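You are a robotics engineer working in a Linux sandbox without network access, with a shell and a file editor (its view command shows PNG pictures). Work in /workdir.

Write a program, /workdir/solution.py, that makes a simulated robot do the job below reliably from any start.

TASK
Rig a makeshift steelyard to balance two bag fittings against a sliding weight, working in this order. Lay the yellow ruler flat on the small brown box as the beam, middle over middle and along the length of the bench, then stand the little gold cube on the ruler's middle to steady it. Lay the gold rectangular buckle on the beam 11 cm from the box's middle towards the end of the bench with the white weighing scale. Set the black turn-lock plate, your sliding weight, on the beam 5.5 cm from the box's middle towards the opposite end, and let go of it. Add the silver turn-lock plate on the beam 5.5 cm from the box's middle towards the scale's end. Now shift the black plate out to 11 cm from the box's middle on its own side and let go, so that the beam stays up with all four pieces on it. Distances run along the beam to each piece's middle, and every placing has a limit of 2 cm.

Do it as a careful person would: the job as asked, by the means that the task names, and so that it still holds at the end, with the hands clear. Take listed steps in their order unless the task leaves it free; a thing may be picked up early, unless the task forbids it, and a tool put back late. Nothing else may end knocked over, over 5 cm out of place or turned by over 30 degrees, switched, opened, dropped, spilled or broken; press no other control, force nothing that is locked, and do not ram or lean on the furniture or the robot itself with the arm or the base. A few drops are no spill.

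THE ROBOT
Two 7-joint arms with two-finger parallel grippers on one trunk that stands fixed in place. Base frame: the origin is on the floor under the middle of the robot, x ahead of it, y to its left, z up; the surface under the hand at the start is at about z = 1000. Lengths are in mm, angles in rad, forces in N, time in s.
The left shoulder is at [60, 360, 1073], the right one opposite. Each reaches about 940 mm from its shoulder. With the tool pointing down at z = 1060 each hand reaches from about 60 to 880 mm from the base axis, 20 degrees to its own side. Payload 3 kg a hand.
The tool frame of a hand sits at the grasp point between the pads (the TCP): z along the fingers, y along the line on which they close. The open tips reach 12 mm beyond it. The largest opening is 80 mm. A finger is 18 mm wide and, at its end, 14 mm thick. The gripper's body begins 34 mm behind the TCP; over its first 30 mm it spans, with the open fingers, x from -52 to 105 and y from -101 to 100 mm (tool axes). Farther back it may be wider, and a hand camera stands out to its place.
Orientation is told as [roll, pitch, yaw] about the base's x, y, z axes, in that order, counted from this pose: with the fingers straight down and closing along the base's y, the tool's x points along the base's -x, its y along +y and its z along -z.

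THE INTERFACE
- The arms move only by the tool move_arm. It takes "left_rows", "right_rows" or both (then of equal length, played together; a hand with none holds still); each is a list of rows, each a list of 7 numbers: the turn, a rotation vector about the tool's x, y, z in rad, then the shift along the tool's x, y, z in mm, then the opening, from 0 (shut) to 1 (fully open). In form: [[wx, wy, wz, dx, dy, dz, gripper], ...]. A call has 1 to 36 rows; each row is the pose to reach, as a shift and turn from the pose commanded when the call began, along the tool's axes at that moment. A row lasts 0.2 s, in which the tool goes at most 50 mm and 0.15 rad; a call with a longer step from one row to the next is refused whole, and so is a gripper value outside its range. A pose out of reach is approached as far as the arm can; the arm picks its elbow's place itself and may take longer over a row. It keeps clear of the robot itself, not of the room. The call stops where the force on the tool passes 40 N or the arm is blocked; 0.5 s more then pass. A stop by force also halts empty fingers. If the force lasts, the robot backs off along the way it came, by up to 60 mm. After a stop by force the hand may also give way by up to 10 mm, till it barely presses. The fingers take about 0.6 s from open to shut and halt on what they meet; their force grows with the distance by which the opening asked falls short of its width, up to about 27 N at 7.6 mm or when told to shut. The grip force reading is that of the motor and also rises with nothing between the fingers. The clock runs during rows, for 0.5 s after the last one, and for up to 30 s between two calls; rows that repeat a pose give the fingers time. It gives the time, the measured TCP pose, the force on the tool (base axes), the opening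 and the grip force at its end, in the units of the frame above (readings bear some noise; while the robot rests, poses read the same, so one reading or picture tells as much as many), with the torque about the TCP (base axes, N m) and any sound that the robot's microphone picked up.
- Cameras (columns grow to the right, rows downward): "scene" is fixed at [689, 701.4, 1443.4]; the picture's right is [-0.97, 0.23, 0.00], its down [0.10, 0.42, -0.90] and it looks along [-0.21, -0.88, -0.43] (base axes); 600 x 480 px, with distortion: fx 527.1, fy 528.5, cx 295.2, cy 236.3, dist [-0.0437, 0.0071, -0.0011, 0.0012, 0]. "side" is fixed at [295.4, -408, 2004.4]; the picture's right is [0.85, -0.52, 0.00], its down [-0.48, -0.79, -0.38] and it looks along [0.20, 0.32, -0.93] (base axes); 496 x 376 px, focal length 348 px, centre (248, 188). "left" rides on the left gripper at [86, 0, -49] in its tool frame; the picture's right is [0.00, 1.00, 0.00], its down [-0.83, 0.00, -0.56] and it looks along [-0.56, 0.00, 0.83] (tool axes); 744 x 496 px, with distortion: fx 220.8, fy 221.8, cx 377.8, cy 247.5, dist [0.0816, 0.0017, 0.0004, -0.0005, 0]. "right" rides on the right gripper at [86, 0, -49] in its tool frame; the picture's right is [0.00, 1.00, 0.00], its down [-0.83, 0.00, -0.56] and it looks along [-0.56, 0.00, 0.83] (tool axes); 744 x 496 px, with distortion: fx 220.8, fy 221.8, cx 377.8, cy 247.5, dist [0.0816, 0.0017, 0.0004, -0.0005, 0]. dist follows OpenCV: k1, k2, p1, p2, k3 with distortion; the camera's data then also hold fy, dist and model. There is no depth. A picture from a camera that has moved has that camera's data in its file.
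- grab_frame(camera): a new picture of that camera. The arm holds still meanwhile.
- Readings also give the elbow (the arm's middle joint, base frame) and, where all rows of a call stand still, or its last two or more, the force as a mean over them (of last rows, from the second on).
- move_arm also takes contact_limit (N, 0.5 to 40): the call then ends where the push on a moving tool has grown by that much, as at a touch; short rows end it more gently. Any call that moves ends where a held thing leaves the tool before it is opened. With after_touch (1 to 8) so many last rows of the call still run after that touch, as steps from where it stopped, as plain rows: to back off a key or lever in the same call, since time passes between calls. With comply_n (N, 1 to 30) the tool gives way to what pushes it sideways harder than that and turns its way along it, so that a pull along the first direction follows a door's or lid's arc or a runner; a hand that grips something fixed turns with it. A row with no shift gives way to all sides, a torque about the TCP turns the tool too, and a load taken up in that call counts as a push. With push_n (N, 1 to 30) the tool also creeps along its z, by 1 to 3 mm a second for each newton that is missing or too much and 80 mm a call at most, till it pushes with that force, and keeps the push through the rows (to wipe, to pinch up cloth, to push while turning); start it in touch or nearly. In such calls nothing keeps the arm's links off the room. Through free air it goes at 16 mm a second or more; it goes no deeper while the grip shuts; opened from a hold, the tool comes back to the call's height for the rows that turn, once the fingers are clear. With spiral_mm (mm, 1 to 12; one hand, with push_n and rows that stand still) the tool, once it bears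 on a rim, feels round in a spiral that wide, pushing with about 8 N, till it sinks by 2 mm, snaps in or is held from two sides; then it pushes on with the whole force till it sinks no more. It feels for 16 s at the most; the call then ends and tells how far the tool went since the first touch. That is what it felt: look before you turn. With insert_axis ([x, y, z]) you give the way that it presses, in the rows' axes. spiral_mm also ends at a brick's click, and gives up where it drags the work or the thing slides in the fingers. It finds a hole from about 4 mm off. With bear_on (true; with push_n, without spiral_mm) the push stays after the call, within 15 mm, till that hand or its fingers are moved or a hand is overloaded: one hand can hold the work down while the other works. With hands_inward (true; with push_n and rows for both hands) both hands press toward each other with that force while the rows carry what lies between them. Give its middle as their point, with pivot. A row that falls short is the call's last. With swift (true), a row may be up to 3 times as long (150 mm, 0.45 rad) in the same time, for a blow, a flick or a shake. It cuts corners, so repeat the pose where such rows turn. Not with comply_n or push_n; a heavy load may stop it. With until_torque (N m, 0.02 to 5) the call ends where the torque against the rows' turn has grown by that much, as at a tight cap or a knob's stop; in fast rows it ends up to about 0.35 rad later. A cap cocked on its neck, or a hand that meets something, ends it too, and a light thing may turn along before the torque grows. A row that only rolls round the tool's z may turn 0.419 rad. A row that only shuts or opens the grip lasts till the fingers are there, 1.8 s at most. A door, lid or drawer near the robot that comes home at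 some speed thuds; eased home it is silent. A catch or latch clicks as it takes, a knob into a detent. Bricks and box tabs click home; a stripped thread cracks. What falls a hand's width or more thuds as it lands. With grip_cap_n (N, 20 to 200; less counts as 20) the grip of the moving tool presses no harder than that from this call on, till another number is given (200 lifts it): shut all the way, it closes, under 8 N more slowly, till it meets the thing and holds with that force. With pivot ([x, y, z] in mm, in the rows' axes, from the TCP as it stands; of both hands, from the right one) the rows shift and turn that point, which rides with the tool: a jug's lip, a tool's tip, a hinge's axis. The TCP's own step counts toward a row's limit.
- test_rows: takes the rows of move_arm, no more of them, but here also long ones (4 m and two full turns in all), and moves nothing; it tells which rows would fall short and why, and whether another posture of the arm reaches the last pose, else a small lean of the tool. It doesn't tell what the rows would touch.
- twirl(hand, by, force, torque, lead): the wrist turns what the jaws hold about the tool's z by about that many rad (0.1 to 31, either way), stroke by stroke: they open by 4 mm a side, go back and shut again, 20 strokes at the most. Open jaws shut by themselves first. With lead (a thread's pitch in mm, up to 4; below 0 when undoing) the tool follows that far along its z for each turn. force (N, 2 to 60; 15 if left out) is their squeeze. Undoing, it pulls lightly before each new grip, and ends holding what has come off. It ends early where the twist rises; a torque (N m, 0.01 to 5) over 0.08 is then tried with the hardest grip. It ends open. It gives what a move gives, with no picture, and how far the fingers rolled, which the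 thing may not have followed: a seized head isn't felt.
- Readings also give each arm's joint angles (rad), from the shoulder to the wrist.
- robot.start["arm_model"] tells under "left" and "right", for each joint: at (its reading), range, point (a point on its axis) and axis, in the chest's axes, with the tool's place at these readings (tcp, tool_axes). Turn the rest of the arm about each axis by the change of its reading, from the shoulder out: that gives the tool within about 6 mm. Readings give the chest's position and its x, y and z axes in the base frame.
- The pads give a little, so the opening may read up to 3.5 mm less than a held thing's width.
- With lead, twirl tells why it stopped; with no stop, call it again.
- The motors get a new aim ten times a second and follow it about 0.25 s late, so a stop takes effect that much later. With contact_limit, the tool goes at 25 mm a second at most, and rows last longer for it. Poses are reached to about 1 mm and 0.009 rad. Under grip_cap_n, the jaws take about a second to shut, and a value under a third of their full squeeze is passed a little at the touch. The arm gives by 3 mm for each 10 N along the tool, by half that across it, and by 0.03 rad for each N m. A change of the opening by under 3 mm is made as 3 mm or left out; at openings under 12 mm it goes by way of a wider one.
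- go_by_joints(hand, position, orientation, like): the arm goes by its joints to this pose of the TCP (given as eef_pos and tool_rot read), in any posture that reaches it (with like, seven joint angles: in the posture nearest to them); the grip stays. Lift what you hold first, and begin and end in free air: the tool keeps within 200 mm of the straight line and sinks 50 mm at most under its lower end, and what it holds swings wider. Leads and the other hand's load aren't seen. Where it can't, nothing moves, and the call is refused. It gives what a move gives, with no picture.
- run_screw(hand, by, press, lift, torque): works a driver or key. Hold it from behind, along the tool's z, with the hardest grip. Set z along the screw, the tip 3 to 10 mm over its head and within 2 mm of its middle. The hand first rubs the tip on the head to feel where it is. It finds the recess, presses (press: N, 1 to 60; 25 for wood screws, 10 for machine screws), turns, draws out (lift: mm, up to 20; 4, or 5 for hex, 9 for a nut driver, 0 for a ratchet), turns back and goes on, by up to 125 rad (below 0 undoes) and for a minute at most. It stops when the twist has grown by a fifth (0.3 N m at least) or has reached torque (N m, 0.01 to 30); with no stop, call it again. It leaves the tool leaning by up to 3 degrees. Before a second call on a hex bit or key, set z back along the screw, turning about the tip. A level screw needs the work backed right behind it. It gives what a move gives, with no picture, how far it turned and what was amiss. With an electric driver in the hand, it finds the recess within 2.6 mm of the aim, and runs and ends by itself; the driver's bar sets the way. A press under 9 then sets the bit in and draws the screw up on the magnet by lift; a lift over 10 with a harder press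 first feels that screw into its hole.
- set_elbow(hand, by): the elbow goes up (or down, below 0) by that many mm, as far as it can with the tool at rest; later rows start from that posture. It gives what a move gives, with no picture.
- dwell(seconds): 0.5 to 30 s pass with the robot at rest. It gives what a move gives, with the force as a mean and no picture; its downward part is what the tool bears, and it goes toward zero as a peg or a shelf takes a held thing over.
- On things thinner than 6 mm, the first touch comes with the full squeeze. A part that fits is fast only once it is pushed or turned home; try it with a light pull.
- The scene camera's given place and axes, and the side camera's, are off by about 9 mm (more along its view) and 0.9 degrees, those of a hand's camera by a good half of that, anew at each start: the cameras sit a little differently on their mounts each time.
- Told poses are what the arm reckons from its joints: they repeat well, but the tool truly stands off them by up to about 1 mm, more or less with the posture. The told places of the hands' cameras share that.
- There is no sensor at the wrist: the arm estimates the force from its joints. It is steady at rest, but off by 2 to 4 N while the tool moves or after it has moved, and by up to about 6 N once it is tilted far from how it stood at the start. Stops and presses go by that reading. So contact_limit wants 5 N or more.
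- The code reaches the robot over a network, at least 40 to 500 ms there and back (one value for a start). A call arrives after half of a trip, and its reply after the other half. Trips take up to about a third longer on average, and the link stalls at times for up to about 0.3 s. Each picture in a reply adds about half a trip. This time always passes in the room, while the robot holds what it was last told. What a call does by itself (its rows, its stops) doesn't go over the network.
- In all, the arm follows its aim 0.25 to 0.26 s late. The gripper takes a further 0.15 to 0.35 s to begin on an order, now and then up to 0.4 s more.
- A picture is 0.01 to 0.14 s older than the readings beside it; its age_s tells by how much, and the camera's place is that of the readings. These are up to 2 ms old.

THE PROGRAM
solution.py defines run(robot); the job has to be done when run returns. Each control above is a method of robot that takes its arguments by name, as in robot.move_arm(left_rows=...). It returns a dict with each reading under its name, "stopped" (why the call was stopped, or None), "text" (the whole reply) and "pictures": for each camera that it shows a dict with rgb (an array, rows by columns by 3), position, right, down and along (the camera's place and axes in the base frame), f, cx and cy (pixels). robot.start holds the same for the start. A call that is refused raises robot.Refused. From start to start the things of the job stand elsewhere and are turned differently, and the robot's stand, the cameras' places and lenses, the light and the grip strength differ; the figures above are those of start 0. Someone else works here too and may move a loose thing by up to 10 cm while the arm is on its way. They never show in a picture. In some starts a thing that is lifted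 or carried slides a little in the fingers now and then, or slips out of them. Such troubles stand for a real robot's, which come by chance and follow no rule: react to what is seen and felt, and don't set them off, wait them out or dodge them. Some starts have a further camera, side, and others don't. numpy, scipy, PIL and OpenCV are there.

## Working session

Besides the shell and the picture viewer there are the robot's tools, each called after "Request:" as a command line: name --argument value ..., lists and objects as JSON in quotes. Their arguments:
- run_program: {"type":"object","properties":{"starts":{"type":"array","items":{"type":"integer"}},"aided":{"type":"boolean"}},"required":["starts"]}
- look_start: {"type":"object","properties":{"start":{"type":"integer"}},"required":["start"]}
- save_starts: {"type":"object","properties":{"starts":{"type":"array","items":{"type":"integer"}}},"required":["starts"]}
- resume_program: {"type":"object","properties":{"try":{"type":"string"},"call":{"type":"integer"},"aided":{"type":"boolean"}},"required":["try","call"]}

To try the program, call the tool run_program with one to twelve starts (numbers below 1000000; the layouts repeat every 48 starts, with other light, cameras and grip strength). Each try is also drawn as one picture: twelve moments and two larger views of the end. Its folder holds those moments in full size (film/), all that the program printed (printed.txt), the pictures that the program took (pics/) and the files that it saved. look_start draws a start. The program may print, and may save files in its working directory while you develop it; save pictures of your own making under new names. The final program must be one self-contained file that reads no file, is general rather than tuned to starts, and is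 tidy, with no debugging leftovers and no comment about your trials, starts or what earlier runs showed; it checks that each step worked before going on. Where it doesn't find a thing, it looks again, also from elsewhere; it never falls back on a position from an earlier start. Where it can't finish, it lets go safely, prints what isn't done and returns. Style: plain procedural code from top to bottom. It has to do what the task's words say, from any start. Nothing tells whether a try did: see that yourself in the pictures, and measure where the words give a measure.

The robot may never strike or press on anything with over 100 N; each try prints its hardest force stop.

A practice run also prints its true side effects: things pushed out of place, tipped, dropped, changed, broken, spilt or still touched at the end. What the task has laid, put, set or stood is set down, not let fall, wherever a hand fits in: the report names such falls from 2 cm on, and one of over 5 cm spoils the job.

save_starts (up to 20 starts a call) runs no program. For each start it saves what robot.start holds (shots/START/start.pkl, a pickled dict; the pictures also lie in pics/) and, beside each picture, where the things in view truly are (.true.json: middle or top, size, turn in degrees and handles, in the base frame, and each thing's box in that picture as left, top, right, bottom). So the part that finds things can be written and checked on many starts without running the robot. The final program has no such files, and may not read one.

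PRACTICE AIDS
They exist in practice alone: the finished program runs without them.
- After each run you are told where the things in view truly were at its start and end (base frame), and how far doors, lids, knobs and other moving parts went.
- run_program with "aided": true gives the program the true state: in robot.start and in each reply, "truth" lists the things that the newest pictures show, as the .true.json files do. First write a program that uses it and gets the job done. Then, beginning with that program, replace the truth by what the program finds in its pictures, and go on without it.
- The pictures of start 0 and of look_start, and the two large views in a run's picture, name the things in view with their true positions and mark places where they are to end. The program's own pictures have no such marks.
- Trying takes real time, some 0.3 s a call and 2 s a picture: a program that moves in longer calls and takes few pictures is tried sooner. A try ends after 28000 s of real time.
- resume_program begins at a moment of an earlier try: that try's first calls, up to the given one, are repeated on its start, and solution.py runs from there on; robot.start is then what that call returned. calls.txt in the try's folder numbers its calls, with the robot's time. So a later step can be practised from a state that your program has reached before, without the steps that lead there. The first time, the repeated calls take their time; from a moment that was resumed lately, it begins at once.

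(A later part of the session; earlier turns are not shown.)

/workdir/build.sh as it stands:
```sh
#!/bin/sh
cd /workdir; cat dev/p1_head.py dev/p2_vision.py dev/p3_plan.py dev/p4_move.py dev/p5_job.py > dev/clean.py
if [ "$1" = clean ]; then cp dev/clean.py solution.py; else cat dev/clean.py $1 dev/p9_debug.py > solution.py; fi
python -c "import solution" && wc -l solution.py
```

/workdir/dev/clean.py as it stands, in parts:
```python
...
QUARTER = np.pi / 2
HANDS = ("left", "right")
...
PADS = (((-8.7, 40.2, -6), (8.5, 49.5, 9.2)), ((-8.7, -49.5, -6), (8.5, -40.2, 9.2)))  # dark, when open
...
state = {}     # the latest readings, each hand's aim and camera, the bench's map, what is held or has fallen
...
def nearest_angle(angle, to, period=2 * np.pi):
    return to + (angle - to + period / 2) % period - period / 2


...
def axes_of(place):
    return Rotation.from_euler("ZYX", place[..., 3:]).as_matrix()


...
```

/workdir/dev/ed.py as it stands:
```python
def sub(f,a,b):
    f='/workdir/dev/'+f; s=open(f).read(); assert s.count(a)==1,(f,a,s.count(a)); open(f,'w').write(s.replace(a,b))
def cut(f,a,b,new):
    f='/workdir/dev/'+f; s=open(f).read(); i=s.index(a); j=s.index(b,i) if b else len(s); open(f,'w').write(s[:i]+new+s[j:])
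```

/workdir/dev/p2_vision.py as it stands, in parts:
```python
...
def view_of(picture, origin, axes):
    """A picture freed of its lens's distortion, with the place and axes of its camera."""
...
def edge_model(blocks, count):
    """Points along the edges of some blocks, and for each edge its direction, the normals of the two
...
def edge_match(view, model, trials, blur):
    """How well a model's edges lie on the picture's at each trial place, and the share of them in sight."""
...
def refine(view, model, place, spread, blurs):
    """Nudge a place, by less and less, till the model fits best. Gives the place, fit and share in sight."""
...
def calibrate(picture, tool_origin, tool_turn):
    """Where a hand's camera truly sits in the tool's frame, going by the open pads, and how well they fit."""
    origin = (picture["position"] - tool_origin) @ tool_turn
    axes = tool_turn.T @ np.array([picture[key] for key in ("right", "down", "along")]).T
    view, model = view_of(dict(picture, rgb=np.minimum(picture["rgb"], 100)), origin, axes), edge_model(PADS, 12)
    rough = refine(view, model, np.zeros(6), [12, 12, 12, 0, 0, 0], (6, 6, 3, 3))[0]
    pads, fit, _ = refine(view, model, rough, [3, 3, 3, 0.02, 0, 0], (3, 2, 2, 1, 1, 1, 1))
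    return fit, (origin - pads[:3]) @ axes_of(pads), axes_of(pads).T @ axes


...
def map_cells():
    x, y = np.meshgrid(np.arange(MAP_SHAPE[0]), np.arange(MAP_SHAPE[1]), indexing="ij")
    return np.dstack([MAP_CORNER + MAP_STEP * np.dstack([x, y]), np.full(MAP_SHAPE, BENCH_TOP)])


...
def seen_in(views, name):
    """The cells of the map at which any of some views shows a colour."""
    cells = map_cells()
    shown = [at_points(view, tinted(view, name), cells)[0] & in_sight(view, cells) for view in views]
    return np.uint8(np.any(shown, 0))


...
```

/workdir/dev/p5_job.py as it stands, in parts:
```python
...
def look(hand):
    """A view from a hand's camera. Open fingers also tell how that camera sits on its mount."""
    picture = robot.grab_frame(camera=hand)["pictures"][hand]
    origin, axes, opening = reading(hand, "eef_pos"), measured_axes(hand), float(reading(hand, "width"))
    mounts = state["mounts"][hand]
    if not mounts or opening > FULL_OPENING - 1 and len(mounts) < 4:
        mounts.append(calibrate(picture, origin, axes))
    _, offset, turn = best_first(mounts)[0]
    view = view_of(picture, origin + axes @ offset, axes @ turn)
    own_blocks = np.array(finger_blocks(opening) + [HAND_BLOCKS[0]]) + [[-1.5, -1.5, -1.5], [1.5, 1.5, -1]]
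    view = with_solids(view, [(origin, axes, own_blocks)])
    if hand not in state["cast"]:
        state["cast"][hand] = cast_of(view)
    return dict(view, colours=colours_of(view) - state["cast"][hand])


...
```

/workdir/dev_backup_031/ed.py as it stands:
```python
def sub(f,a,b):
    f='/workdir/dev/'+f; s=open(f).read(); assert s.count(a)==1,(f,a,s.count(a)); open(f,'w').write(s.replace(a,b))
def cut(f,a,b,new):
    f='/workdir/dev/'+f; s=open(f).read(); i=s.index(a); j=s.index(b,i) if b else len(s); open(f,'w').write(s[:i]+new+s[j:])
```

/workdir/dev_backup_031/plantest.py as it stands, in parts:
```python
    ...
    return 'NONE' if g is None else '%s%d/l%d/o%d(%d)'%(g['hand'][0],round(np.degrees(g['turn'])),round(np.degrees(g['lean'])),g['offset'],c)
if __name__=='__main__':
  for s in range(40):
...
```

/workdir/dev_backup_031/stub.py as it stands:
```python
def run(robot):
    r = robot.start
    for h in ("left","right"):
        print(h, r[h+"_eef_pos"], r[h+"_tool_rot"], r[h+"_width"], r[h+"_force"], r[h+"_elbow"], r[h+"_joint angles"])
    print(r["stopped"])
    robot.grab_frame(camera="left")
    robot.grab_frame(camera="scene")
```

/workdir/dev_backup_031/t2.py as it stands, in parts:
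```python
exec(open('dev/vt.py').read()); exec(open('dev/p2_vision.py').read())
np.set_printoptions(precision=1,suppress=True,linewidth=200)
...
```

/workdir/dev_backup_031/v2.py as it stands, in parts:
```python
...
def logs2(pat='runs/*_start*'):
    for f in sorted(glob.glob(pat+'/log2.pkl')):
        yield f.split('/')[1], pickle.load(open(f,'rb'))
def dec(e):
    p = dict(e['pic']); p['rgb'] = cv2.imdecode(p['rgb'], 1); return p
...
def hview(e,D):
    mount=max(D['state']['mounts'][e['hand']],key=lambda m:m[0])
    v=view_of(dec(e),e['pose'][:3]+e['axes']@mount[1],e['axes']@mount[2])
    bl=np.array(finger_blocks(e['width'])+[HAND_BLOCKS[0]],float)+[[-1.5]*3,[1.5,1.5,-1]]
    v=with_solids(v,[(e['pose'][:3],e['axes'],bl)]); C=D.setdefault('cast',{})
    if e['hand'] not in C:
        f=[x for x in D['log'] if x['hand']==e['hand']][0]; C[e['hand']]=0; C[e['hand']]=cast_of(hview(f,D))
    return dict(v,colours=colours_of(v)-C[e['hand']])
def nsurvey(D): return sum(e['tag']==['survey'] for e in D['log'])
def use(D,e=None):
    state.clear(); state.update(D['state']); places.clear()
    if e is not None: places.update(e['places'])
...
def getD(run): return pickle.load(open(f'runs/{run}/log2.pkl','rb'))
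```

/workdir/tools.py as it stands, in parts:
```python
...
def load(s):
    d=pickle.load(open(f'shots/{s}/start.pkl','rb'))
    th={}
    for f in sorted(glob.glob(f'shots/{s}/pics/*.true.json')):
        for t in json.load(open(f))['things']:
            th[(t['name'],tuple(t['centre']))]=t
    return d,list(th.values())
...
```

```bash
cd /workdir && cat > dev/t32.py <<'EOF'
exec(open('/workdir/dev/v2.py').read())
out=[]
for run,D in list(logs2('runs/04[012]_start*'))+list(logs2('runs/02[689]_start*')):
    T={}
    for e in D['log'][:8]: T.update({k:v for k,v in e['truth'].items() if k not in T})
    S=D['state']; f=S['front']; a=S['along']; x=f[0]+(T['box'][1]-f[1])/np.tan(a)
    out.append((abs(np.degrees(a)-90),run,round(np.degrees(a),1),round(f[0]-T['box'][0]),round(x-T['box'][0])))
for o in sorted(out)[::-1][:8]: print(o[1:])
print(len(out), np.percentile([o[4] for o in out],[0,5,25,50,75,100]))
D=getD('042_start216'); use(D)
im=np.dstack([state['bare']*200,np.uint8(state['top'])*100,0*state['bare']]).astype(np.uint8)
vs=[cv2.resize(np.clip(hview(e,D)['rgb'],0,255).astype(np.uint8),(500,333))[...,::-1] for e in (D['log'][0],D['log'][3],D['log'][4],D['log'][7])]
cv2.imwrite('v/m.png',np.vstack([cv2.resize(im,(1000,500),interpolation=0),np.hstack(vs[:2]),np.hstack(vs[2:])]))
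EOF
python dev/t32.py
```

```text
('042_start216', np.float64(91.2), -284, -274)
('041_start216', np.float64(89.1), -238, -237)
('029_start151', np.float64(90.5), -227, -228)
('028_start131', np.float64(90.4), -231, -234)
('028_start128', np.float64(90.4), -233, -231)
('041_start213', np.float64(90.3), -228, -229)
('029_start161', np.float64(90.3), -226, -231)
('040_start211', np.float64(89.7), -228, -228)
62 [-274. -234. -230. -230. -228. -225.]
```

View /workdir/v/m.png

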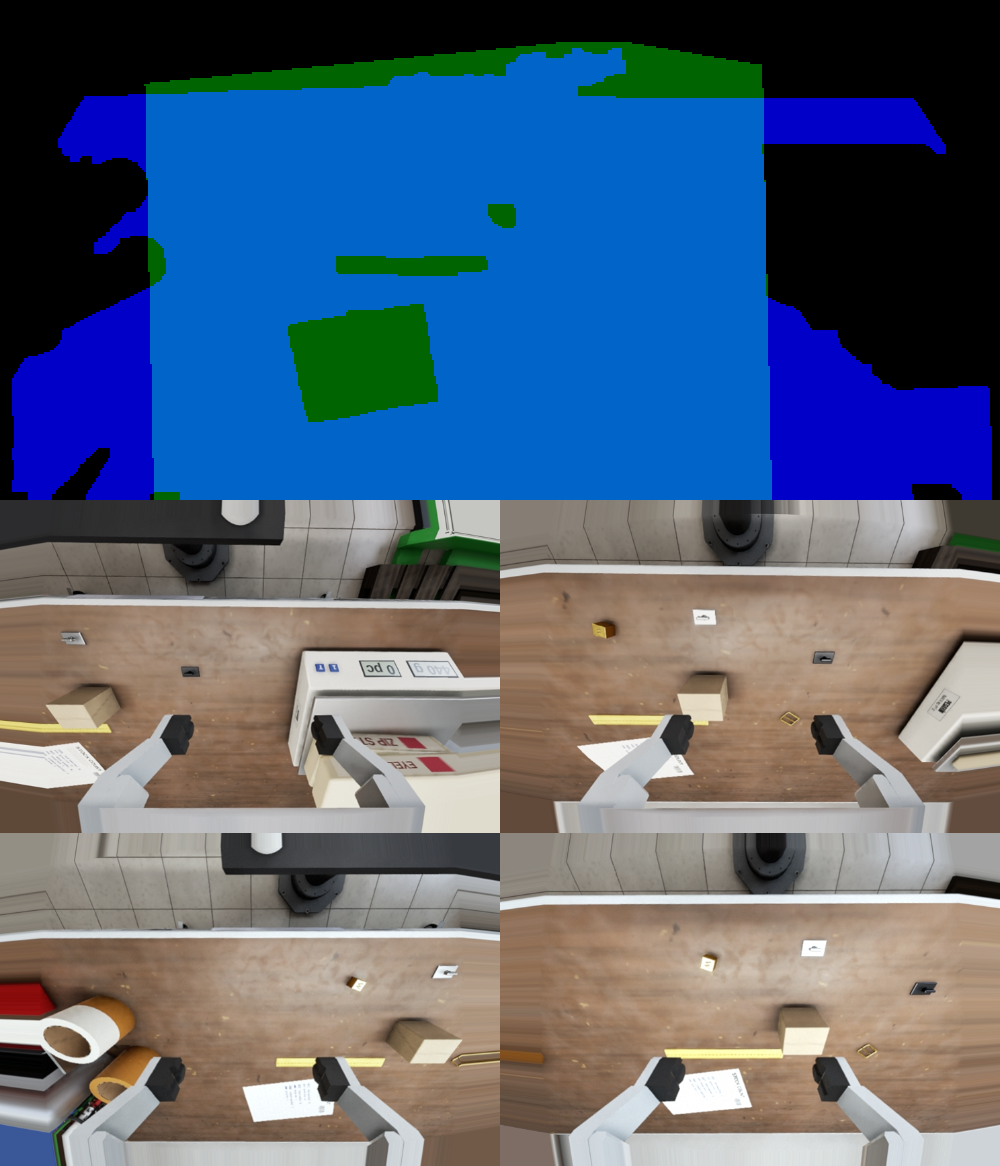

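```bash
cd /workdir && cat > dev/t33.py <<'EOF'
exec(open('/workdir/dev/v2.py').read())
def largest(m):
    count, labels = cv2.connectedComponents(cv2.morphologyEx(m, cv2.MORPH_OPEN, np.ones((5, 5))))
    return np.uint8(labels == 1 + np.argmax(np.bincount(labels.ravel(), minlength=2)[1:]))
def fit(bare,hull):
    top = cv2.fillConvexPoly(bare.copy(), cv2.convexHull(cv2.findNonZero(bare)), 1)
    columns = np.flatnonzero(top.sum(0) > 0.5 * top.sum(0).max())
    edge = map_cells()[(top if hull else bare).argmax(0)[columns], columns, :2]
    dx, dy, *f = cv2.fitLine(np.float32(edge), cv2.DIST_L1, 0, 0.01, 0.001).ravel()
    a=float(nearest_angle(np.arctan2(dy, dx), QUARTER, np.pi)); return np.degrees(a)-90, f[0]-f[1]/np.tan(a)
out=[]
for run,D in list(logs2('runs/04[012]_start*'))+list(logs2('runs/02[0-9]_start*')):
    T={}
    for e in D['log'][:8]: T.update({k:v for k,v in e['truth'].items() if k not in T})
    if 'box' not in T or nsurvey(D)<8: continue
    use(D)
    try: views=[hview(e,D) for e in D['log'][:8]]
    except Exception as ex: continue
    a=largest(seen_in(views,'bench')); b=np.uint8(np.any([largest(seen_in([v],'bench')) for v in views],0))
    r=[fit(a,1),fit(a,0),fit(b,1),fit(b,0)]
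    near=(np.abs(map_cells()[...,1]-T['box'][1])<420)&(np.abs(map_cells()[...,0]-T['box'][0])<200)
    leak=map_cells()[...,0]<T['box'][0]-245
    ca,cb=(cv2.morphologyEx(x, cv2.MORPH_CLOSE, np.ones((5, 5))) for x in (a,b))
    out.append([x for p in r for x in (p[0],p[1]-T['box'][0]+230)]+[a[leak].sum(),b[leak].sum(),ca[near].mean()*100,cb[near].mean()*100])
    if np.abs(out[-1][:8:2]).max()>0.6 or max(out[-1][8:10])>30 or abs(out[-1][-1]-out[-1][-2])>2: print(run,np.array(out[-1]),flush=True)
out=np.array(out); print(len(out)); print(np.abs(out).max(0)); print(out.min(0)); print(out.std(0))
EOF
time python dev/t33.py
```

```text
74
[ 0.4  6.   0.5 10.   0.4  6.   0.5 10.   0.   0.  97.9 97.8]
[-0.3 -3.8 -0.2 -0.8 -0.3 -3.8 -0.2 -0.8  0.   0.  93.4 93.2]
[0.2 1.6 0.2 1.7 0.2 1.7 0.2 1.7 0.  0.  1.1 1.1]
real	1m3.974s
user	1m3.218s
sys	0m4.086s
```

```bash
cd /workdir && cat > dev/t34.py <<'EOF'
exec(open('/workdir/dev/v2.py').read())
np.set_printoptions(precision=3)
for run,D in list(logs2('runs/04[012]_start*'))+list(logs2('runs/02[689]_start*')):
    use(D); on=dict(D['state']['cast'])
    for i in (0,4): hview(D['log'][i],D)
    d=max(np.abs(on[h]-D['cast'][h]).max() for h in HANDS)
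    sp=max(np.linalg.norm(m[1]-max(ms,key=lambda m:m[0])[1]) for ms in D['state']['mounts'].values() for m in ms)
    if d>0.01 or sp>2.5 or '216' in run:
        print(run,'castdiff %.3f'%d,'spread %.1f'%sp)
        if '216' in run or sp>4:
          for h in HANDS: print('  ',h,on[h],D['cast'][h],[(round(float(m[0]),2),m[1].round(1).tolist()) for m in D['state']['mounts'][h]])
EOF
python dev/t34.py
```

```text
041_start216 castdiff 0.004 spread 17.3
   left [ 0.002 -0.013] [ 0.002 -0.012] [(0.45, [85.8, 0.8, -51.0]), (0.48, [85.8, 0.8, -51.0]), (0.5, [85.9, 1.0, -50.8]), (0.53, [85.7, 0.9, -51.0])]
   right [ 0.016 -0.026] [ 0.012 -0.027] [(0.15, [97.9, -2.7, -49.5]), (0.5, [83.4, 3.5, -42.4]), (0.1, [95.7, 12.0, -48.8]), (0.46, [83.3, 3.6, -42.7])]
041_start218 castdiff 0.001 spread 9.3
   left [ 0.039 -0.017] [ 0.038 -0.016] [(0.21, [88.8, 3.5, -47.4]), (0.49, [81.8, -1.1, -43.3]), (0.45, [81.9, -0.6, -43.2]), (0.43, [81.6, -0.5, -43.5])]
   right [-0.006  0.004] [-0.006  0.004] [(0.45, [90.8, 0.9, -52.1]), (0.48, [91.1, 1.7, -51.8]), (0.5, [91.1, 1.3, -51.9]), (0.5, [90.6, 1.6, -52.2])]
042_start216 castdiff 0.004 spread 21.6
   left [ 0.003 -0.012] [ 0.003 -0.012] [(0.46, [85.8, 0.4, -51.0]), (0.48, [85.9, 1.5, -50.8]), (0.5, [85.6, 1.5, -50.9]), (0.52, [85.7, 0.8, -51.0])]
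   right [ 0.016 -0.027] [ 0.012 -0.026] [(0.14, [100.0, -8.5, -49.4]), (0.52, [83.5, 3.5, -42.3]), (0.1, [95.1, 13.8, -48.8]), (0.09, [95.3, 13.7, -48.8])]
042_start218 castdiff 0.002 spread 13.7
   left [ 0.04  -0.017] [ 0.038 -0.016] [(0.16, [91.6, 6.8, -49.2]), (0.49, [81.9, -0.8, -43.3]), (0.45, [81.8, -0.7, -43.3]), (0.45, [81.5, -0.8, -43.5])]
   right [-0.006  0.004] [-0.006  0.004] [(0.46, [90.7, 1.2, -52.1]), (0.48, [91.1, 1.7, -51.8]), (0.51, [91.0, 1.6, -51.9]), (0.5, [90.6, 2.0, -52.4])]
028_start134 castdiff 0.004 spread 23.7
   left [ 0.01  -0.024] [ 0.006 -0.021] [(0.12, [94.1, 14.9, -51.3]), (0.49, [78.2, 0.1, -41.9]), (0.46, [78.2, 0.4, -42.1]), (0.4, [78.1, -0.2, -42.3])]
   right [-0.007 -0.003] [-0.007 -0.003] [(0.44, [87.7, 1.9, -56.6]), (0.5, [87.8, 1.8, -56.3]), (0.52, [87.8, 1.7, -56.5]), (0.43, [87.3, 1.7, -57.0])]
```

```bash
cd /workdir && ls shots | wc -l && ls shots | sort -n | tr '\n' ' ' && cat > dev/t35.py <<'EOF'
exec(open('/workdir/dev/v2.py').read())
np.set_printoptions(precision=2)
def calibrate2(picture, tool_origin, tool_turn):
    origin = (picture["position"] - tool_origin) @ tool_turn
    axes = tool_turn.T @ np.array([picture[key] for key in ("right", "down", "along")]).T
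    view, model = view_of(dict(picture, rgb=np.minimum(picture["rgb"], 100)), origin, axes), edge_model(PADS, 12)
    trials = np.array([[*shift, 0, 0, 0] for shift in itertools.product(np.arange(-18.0, 19, 2), repeat=3)])
    fits = edge_match(view, edge_model(PADS, 5), trials, 3)[0]
    fit, pads = max(((fit, pads) for pads, fit, _ in (refine(view, model, rough, [3, 3, 3, 0.02, 0, 0], (3, 2, 2, 1, 1, 1, 1))
                for rough in trials[np.argsort(-fits)[:3]])), key=lambda e: e[0])
    return fit, (origin - pads[:3]) @ axes_of(pads), axes_of(pads).T @ axes
def samples():
    for run,D in list(logs2('runs/04[012]_start*'))+list(logs2('runs/02[689]_start*')):
        for e in D['log'][:8]: yield run+e['hand'],dec(e),e['pose'][:3],e['axes']
    for f in sorted(glob.glob('shots/*/start.pkl')):
        S=pickle.load(open(f,'rb'))
        for h in HANDS:
            yield f+h,S['pictures'][h],np.array(S[h+'_eef_pos']),Rotation.from_euler("xyz",S[h+'_tool_rot']).as_matrix()@np.diag([-1.,1,-1])
if __name__=='__main__':
    R=[];t=0
    for k,p,o,a in samples():
        c1=calibrate(p,o,a); t0=time.time(); c2=calibrate2(p,o,a); t+=time.time()-t0
        R.append([c1[0],c2[0],*c2[1]])
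        if min(c1[0],c2[0])<0.33 or np.linalg.norm(c1[1]-c2[1])>2.5: print(k,'%.2f %.2f'%(c1[0],c2[0]),c1[1],c2[1],flush=True)
    R=np.array(R); print(len(R),t/len(R)); print(R.min(0),R.max(0),R.mean(0),R.std(0))
EOF
time python dev/t35.py
```

```text
40
0 1 2 3 4 5 6 7 8 9 10 11 12 13 14 15 16 17 18 19 20 21 22 23 24 25 26 27 28 29 30 31 32 33 34 35 36 37 38 39 041_start216right 0.15 0.50 [ 97.92  -2.71 -49.49] [ 83.28   3.52 -42.59]
041_start216right 0.10 0.49 [ 95.68  12.03 -48.8 ] [ 83.48   3.27 -42.35]
041_start218left 0.21 0.41 [ 88.8    3.51 -47.37] [ 81.54  -1.22 -43.5 ]
042_start216right 0.14 0.50 [100.05  -8.5  -49.4 ] [ 83.28   3.42 -42.53]
042_start216right 0.10 0.50 [ 95.14  13.8  -48.81] [ 83.49   3.31 -42.34]
042_start216right 0.09 0.46 [ 95.33  13.73 -48.84] [ 83.33   3.47 -42.54]
042_start218left 0.16 0.40 [ 91.61   6.79 -49.16] [ 81.6   -1.38 -43.56]
028_start128left 0.31 0.33 [ 75.14  -6.26 -38.91] [ 75.04  -6.79 -38.91]
028_start134left 0.12 0.36 [ 94.09  14.93 -51.34] [ 78.06  -0.11 -42.13]
029_start148left 0.33 0.33 [ 87.72   1.81 -54.87] [ 87.35   3.12 -55.02]
shots/0/start.pklleft 0.31 0.30 [ 83.13  -3.16 -42.29] [ 83.2   -2.82 -42.25]
shots/0/start.pklright 0.32 0.32 [ 85.6   -4.79 -54.57] [ 85.53  -4.77 -54.59]
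shots/21/start.pklleft 0.14 0.36 [ 95.49  -7.33 -48.34] [ 81.42  -1.82 -41.97]
shots/33/start.pklright 0.31 0.31 [ 80.22  -3.6  -47.13] [ 80.18  -3.93 -47.2 ]
shots/36/start.pklright 0.32 0.32 [ 94.86   2.74 -58.61] [ 94.88   2.65 -58.56]
576 0.17653106525540352
[  0.09   0.3   68.21  -9.26 -62.55] [  0.58   0.58  97.99   8.36 -34.75] [  0.45   0.46  86.21   0.29 -50.11] [0.07 0.05 4.52 3.46 5.38]
real	2m56.677s
user	2m45.520s
sys	0m19.282s
```

Request:
save_starts --starts '[300,301,302,303,304,305,306,307,308,309,310,311,312,313,314,315,316,317,318,319]'

```text
shots/300: start.pkl, pics/000_scene.true.json, pics/000_right.true.json, pics/000_left.true.json, pics/000_side.true.json
shots/301: start.pkl, pics/000_scene.true.json, pics/000_right.true.json, pics/000_left.true.json, pics/000_side.true.json
shots/302: start.pkl, pics/000_scene.true.json, pics/000_right.true.json, pics/000_left.true.json, pics/000_side.true.json
shots/303: start.pkl, pics/000_scene.true.json, pics/000_right.true.json, pics/000_left.true.json, pics/000_side.true.json
shots/304: start.pkl, pics/000_scene.true.json, pics/000_right.true.json, pics/000_left.true.json, pics/000_side.true.json
shots/305: start.pkl, pics/000_scene.true.json, pics/000_right.true.json, pics/000_left.true.json, pics/000_side.true.json
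shots/306: start.pkl, pics/000_scene.true.json, pics/000_right.true.json, pics/000_left.true.json, pics/000_side.true.json
shots/307: start.pkl, pics/000_scene.true.json, pics/000_right.true.json, pics/000_left.true.json, pics/000_side.true.json
shots/308: start.pkl, pics/000_scene.true.json, pics/000_right.true.json, pics/000_left.true.json, pics/000_side.true.json
shots/309: start.pkl, pics/000_scene.true.json, pics/000_right.true.json, pics/000_left.true.json, pics/000_side.true.json
shots/310: start.pkl, pics/000_scene.true.json, pics/000_right.true.json, pics/000_left.true.json, pics/000_side.true.json
shots/311: start.pkl, pics/000_scene.true.json, pics/000_right.true.json, pics/000_left.true.json, pics/000_side.true.json
shots/312: start.pkl, pics/000_scene.true.json, pics/000_right.true.json, pics/000_left.true.json, pics/000_side.true.json
shots/313: start.pkl, pics/000_scene.true.json, pics/000_right.true.json, pics/000_left.true.json, pics/000_side.true.json
shots/314: start.pkl, pics/000_scene.true.json, pics/000_right.true.json, pics/000_left.true.json, pics/000_side.true.json
shots/315: start.pkl, pics/000_scene.true.json, pics/000_right.true.json, pics/000_left.true.json, pics/000_side.true.json
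shots/316: start.pkl, pics/000_scene.true.json, pics/000_right.true.json, pics/000_left.true.json, pics/000_side.true.json
shots/317: start.pkl, pics/000_scene.true.json, pics/000_right.true.json, pics/000_left.true.json, pics/000_side.true.json
shots/318: start.pkl, pics/000_scene.true.json, pics/000_right.true.json, pics/000_left.true.json, pics/000_side.true.json
shots/319: start.pkl, pics/000_scene.true.json, pics/000_right.true.json, pics/000_left.true.json, pics/000_side.true.json
```

Request:
save_starts --starts '[320,321,322,323,324,325,326,327,328,329,330,331,332,333,334,335,336,337,338,339]'

```text
shots/320: start.pkl, pics/000_scene.true.json, pics/000_right.true.json, pics/000_left.true.json, pics/000_side.true.json
shots/321: start.pkl, pics/000_scene.true.json, pics/000_right.true.json, pics/000_left.true.json, pics/000_side.true.json
shots/322: start.pkl, pics/000_scene.true.json, pics/000_right.true.json, pics/000_left.true.json, pics/000_side.true.json
shots/323: start.pkl, pics/000_scene.true.json, pics/000_right.true.json, pics/000_left.true.json, pics/000_side.true.json
shots/324: start.pkl, pics/000_scene.true.json, pics/000_right.true.json, pics/000_left.true.json, pics/000_side.true.json
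shots/325: start.pkl, pics/000_scene.true.json, pics/000_right.true.json, pics/000_left.true.json, pics/000_side.true.json
shots/326: start.pkl, pics/000_scene.true.json, pics/000_right.true.json, pics/000_left.true.json, pics/000_side.true.json
shots/327: start.pkl, pics/000_scene.true.json, pics/000_right.true.json, pics/000_left.true.json, pics/000_side.true.json
shots/328: start.pkl, pics/000_scene.true.json, pics/000_right.true.json, pics/000_left.true.json, pics/000_side.true.json
shots/329: start.pkl, pics/000_scene.true.json, pics/000_right.true.json, pics/000_left.true.json, pics/000_side.true.json
shots/330: start.pkl, pics/000_scene.true.json, pics/000_right.true.json, pics/000_left.true.json, pics/000_side.true.json
shots/331: start.pkl, pics/000_scene.true.json, pics/000_right.true.json, pics/000_left.true.json, pics/000_side.true.json
shots/332: start.pkl, pics/000_scene.true.json, pics/000_right.true.json, pics/000_left.true.json, pics/000_side.true.json
shots/333: start.pkl, pics/000_scene.true.json, pics/000_right.true.json, pics/000_left.true.json, pics/000_side.true.json
shots/334: start.pkl, pics/000_scene.true.json, pics/000_right.true.json, pics/000_left.true.json, pics/000_side.true.json
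shots/335: start.pkl, pics/000_scene.true.json, pics/000_right.true.json, pics/000_left.true.json, pics/000_side.true.json
shots/336: start.pkl, pics/000_scene.true.json, pics/000_right.true.json, pics/000_left.true.json, pics/000_side.true.json
shots/337: start.pkl, pics/000_scene.true.json, pics/000_right.true.json, pics/000_left.true.json, pics/000_side.true.json
shots/338: start.pkl, pics/000_scene.true.json, pics/000_right.true.json, pics/000_left.true.json, pics/000_side.true.json
shots/339: start.pkl, pics/000_scene.true.json, pics/000_right.true.json, pics/000_left.true.json, pics/000_side.true.json
```

Request:
save_starts --starts '[340,341,342,343,344,345,346,347,348,349,350,351,352,353,354,355,356,357,358,359]'

```text
shots/340: start.pkl, pics/000_scene.true.json, pics/000_right.true.json, pics/000_left.true.json, pics/000_side.true.json
shots/341: start.pkl, pics/000_scene.true.json, pics/000_right.true.json, pics/000_left.true.json, pics/000_side.true.json
shots/342: start.pkl, pics/000_scene.true.json, pics/000_right.true.json, pics/000_left.true.json, pics/000_side.true.json
shots/343: start.pkl, pics/000_scene.true.json, pics/000_right.true.json, pics/000_left.true.json, pics/000_side.true.json
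shots/344: start.pkl, pics/000_scene.true.json, pics/000_right.true.json, pics/000_left.true.json, pics/000_side.true.json
shots/345: start.pkl, pics/000_scene.true.json, pics/000_right.true.json, pics/000_left.true.json, pics/000_side.true.json
shots/346: start.pkl, pics/000_scene.true.json, pics/000_right.true.json, pics/000_left.true.json, pics/000_side.true.json
shots/347: start.pkl, pics/000_scene.true.json, pics/000_right.true.json, pics/000_left.true.json, pics/000_side.true.json
shots/348: start.pkl, pics/000_scene.true.json, pics/000_right.true.json, pics/000_left.true.json, pics/000_side.true.json
shots/349: start.pkl, pics/000_scene.true.json, pics/000_right.true.json, pics/000_left.true.json, pics/000_side.true.json
shots/350: start.pkl, pics/000_scene.true.json, pics/000_right.true.json, pics/000_left.true.json, pics/000_side.true.json
shots/351: start.pkl, pics/000_scene.true.json, pics/000_right.true.json, pics/000_left.true.json, pics/000_side.true.json
shots/352: start.pkl, pics/000_scene.true.json, pics/000_right.true.json, pics/000_left.true.json, pics/000_side.true.json
shots/353: start.pkl, pics/000_scene.true.json, pics/000_right.true.json, pics/000_left.true.json, pics/000_side.true.json
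shots/354: start.pkl, pics/000_scene.true.json, pics/000_right.true.json, pics/000_left.true.json, pics/000_side.true.json
shots/355: start.pkl, pics/000_scene.true.json, pics/000_right.true.json, pics/000_left.true.json, pics/000_side.true.json
shots/356: start.pkl, pics/000_scene.true.json, pics/000_right.true.json, pics/000_left.true.json, pics/000_side.true.json
shots/357: start.pkl, pics/000_scene.true.json, pics/000_right.true.json, pics/000_left.true.json, pics/000_side.true.json
shots/358: start.pkl, pics/000_scene.true.json, pics/000_right.true.json, pics/000_left.true.json, pics/000_side.true.json
shots/359: start.pkl, pics/000_scene.true.json, pics/000_right.true.json, pics/000_left.true.json, pics/000_side.true.json
```

Request:
save_starts --starts '[360,361,362,363,364,365,366,367,368,369,370,371,372,373,374,375,376,377,378,379]'

```text
shots/360: start.pkl, pics/000_scene.true.json, pics/000_right.true.json, pics/000_left.true.json, pics/000_side.true.json
shots/361: start.pkl, pics/000_scene.true.json, pics/000_right.true.json, pics/000_left.true.json, pics/000_side.true.json
shots/362: start.pkl, pics/000_scene.true.json, pics/000_right.true.json, pics/000_left.true.json, pics/000_side.true.json
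shots/363: start.pkl, pics/000_scene.true.json, pics/000_right.true.json, pics/000_left.true.json, pics/000_side.true.json
shots/364: start.pkl, pics/000_scene.true.json, pics/000_right.true.json, pics/000_left.true.json, pics/000_side.true.json
shots/365: start.pkl, pics/000_scene.true.json, pics/000_right.true.json, pics/000_left.true.json, pics/000_side.true.json
shots/366: start.pkl, pics/000_scene.true.json, pics/000_right.true.json, pics/000_left.true.json, pics/000_side.true.json
shots/367: start.pkl, pics/000_scene.true.json, pics/000_right.true.json, pics/000_left.true.json, pics/000_side.true.json
shots/368: start.pkl, pics/000_scene.true.json, pics/000_right.true.json, pics/000_left.true.json, pics/000_side.true.json
shots/369: start.pkl, pics/000_scene.true.json, pics/000_right.true.json, pics/000_left.true.json, pics/000_side.true.json
shots/370: start.pkl, pics/000_scene.true.json, pics/000_right.true.json, pics/000_left.true.json, pics/000_side.true.json
shots/371: start.pkl, pics/000_scene.true.json, pics/000_right.true.json, pics/000_left.true.json, pics/000_side.true.json
shots/372: start.pkl, pics/000_scene.true.json, pics/000_right.true.json, pics/000_left.true.json, pics/000_side.true.json
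shots/373: start.pkl, pics/000_scene.true.json, pics/000_right.true.json, pics/000_left.true.json, pics/000_side.true.json
shots/374: start.pkl, pics/000_scene.true.json, pics/000_right.true.json, pics/000_left.true.json, pics/000_side.true.json
shots/375: start.pkl, pics/000_scene.true.json, pics/000_right.true.json, pics/000_left.true.json, pics/000_side.true.json
shots/376: start.pkl, pics/000_scene.true.json, pics/000_right.true.json, pics/000_left.true.json, pics/000_side.true.json
shots/377: start.pkl, pics/000_scene.true.json, pics/000_right.true.json, pics/000_left.true.json, pics/000_side.true.json
shots/378: start.pkl, pics/000_scene.true.json, pics/000_right.true.json, pics/000_left.true.json, pics/000_side.true.json
shots/379: start.pkl, pics/000_scene.true.json, pics/000_right.true.json, pics/000_left.true.json, pics/000_side.true.json
```

```bash
cd /workdir && python - <<'EOF'
exec(open('dev/ed.py').read())
sub('p2_vision.py','''    rough = refine(view, model, np.zeros(6), [12, 12, 12, 0, 0, 0], (6, 6, 3, 3))[0]
''','''    trials = np.array([[*shift, 0, 0, 0] for shift in itertools.product(np.arange(-22.0, 23, 2), repeat=3)])
    rough = trials[np.argmax(edge_match(view, edge_model(PADS, 5), trials, 3)[0])]
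''')
EOF
time python dev/t35.py
```

```text
028_start128left 0.32 0.33 [ 75.    -6.36 -38.91] [ 75.04  -6.79 -38.91]
shots/0/start.pklleft 0.30 0.30 [ 83.19  -2.65 -42.17] [ 83.2   -2.82 -42.25]
shots/0/start.pklright 0.31 0.32 [ 85.63  -4.04 -54.49] [ 85.53  -4.77 -54.59]
shots/324/start.pklright 0.33 0.33 [ 86.01  -1.12 -52.09] [ 86.11  -1.04 -52.  ]
shots/33/start.pklright 0.31 0.31 [ 80.18  -3.93 -47.2 ] [ 80.18  -3.93 -47.2 ]
shots/336/start.pklright 0.33 0.33 [ 86.66  -5.41 -49.39] [ 86.66  -5.41 -49.39]
shots/36/start.pklright 0.32 0.32 [ 94.88   2.65 -58.56] [ 94.88   2.65 -58.56]
shots/363/start.pklleft 0.32 0.34 [ 77.77   7.82 -42.28] [ 78.18   6.7  -42.33]
shots/372/start.pklleft 0.33 0.33 [ 81.06   7.19 -47.86] [ 81.06   7.19 -47.86]
736 0.18472415014453555
[  0.3    0.3   68.21 -10.42 -62.55] [  0.58   0.58  98.19   9.19 -34.75] [  0.46   0.46  86.29   0.26 -50.2 ] [0.06 0.06 4.52 3.5  5.29]
real	4m58.973s
user	5m40.869s
sys	0m25.870s
```

```bash
cd /workdir && ./build.sh && awk 'length>120' dev/clean.py; rm -rf dev_backup_042; mkdir dev_backup_042; cp dev/p*.py dev_backup_042/
```

```text
1305 solution.py
```

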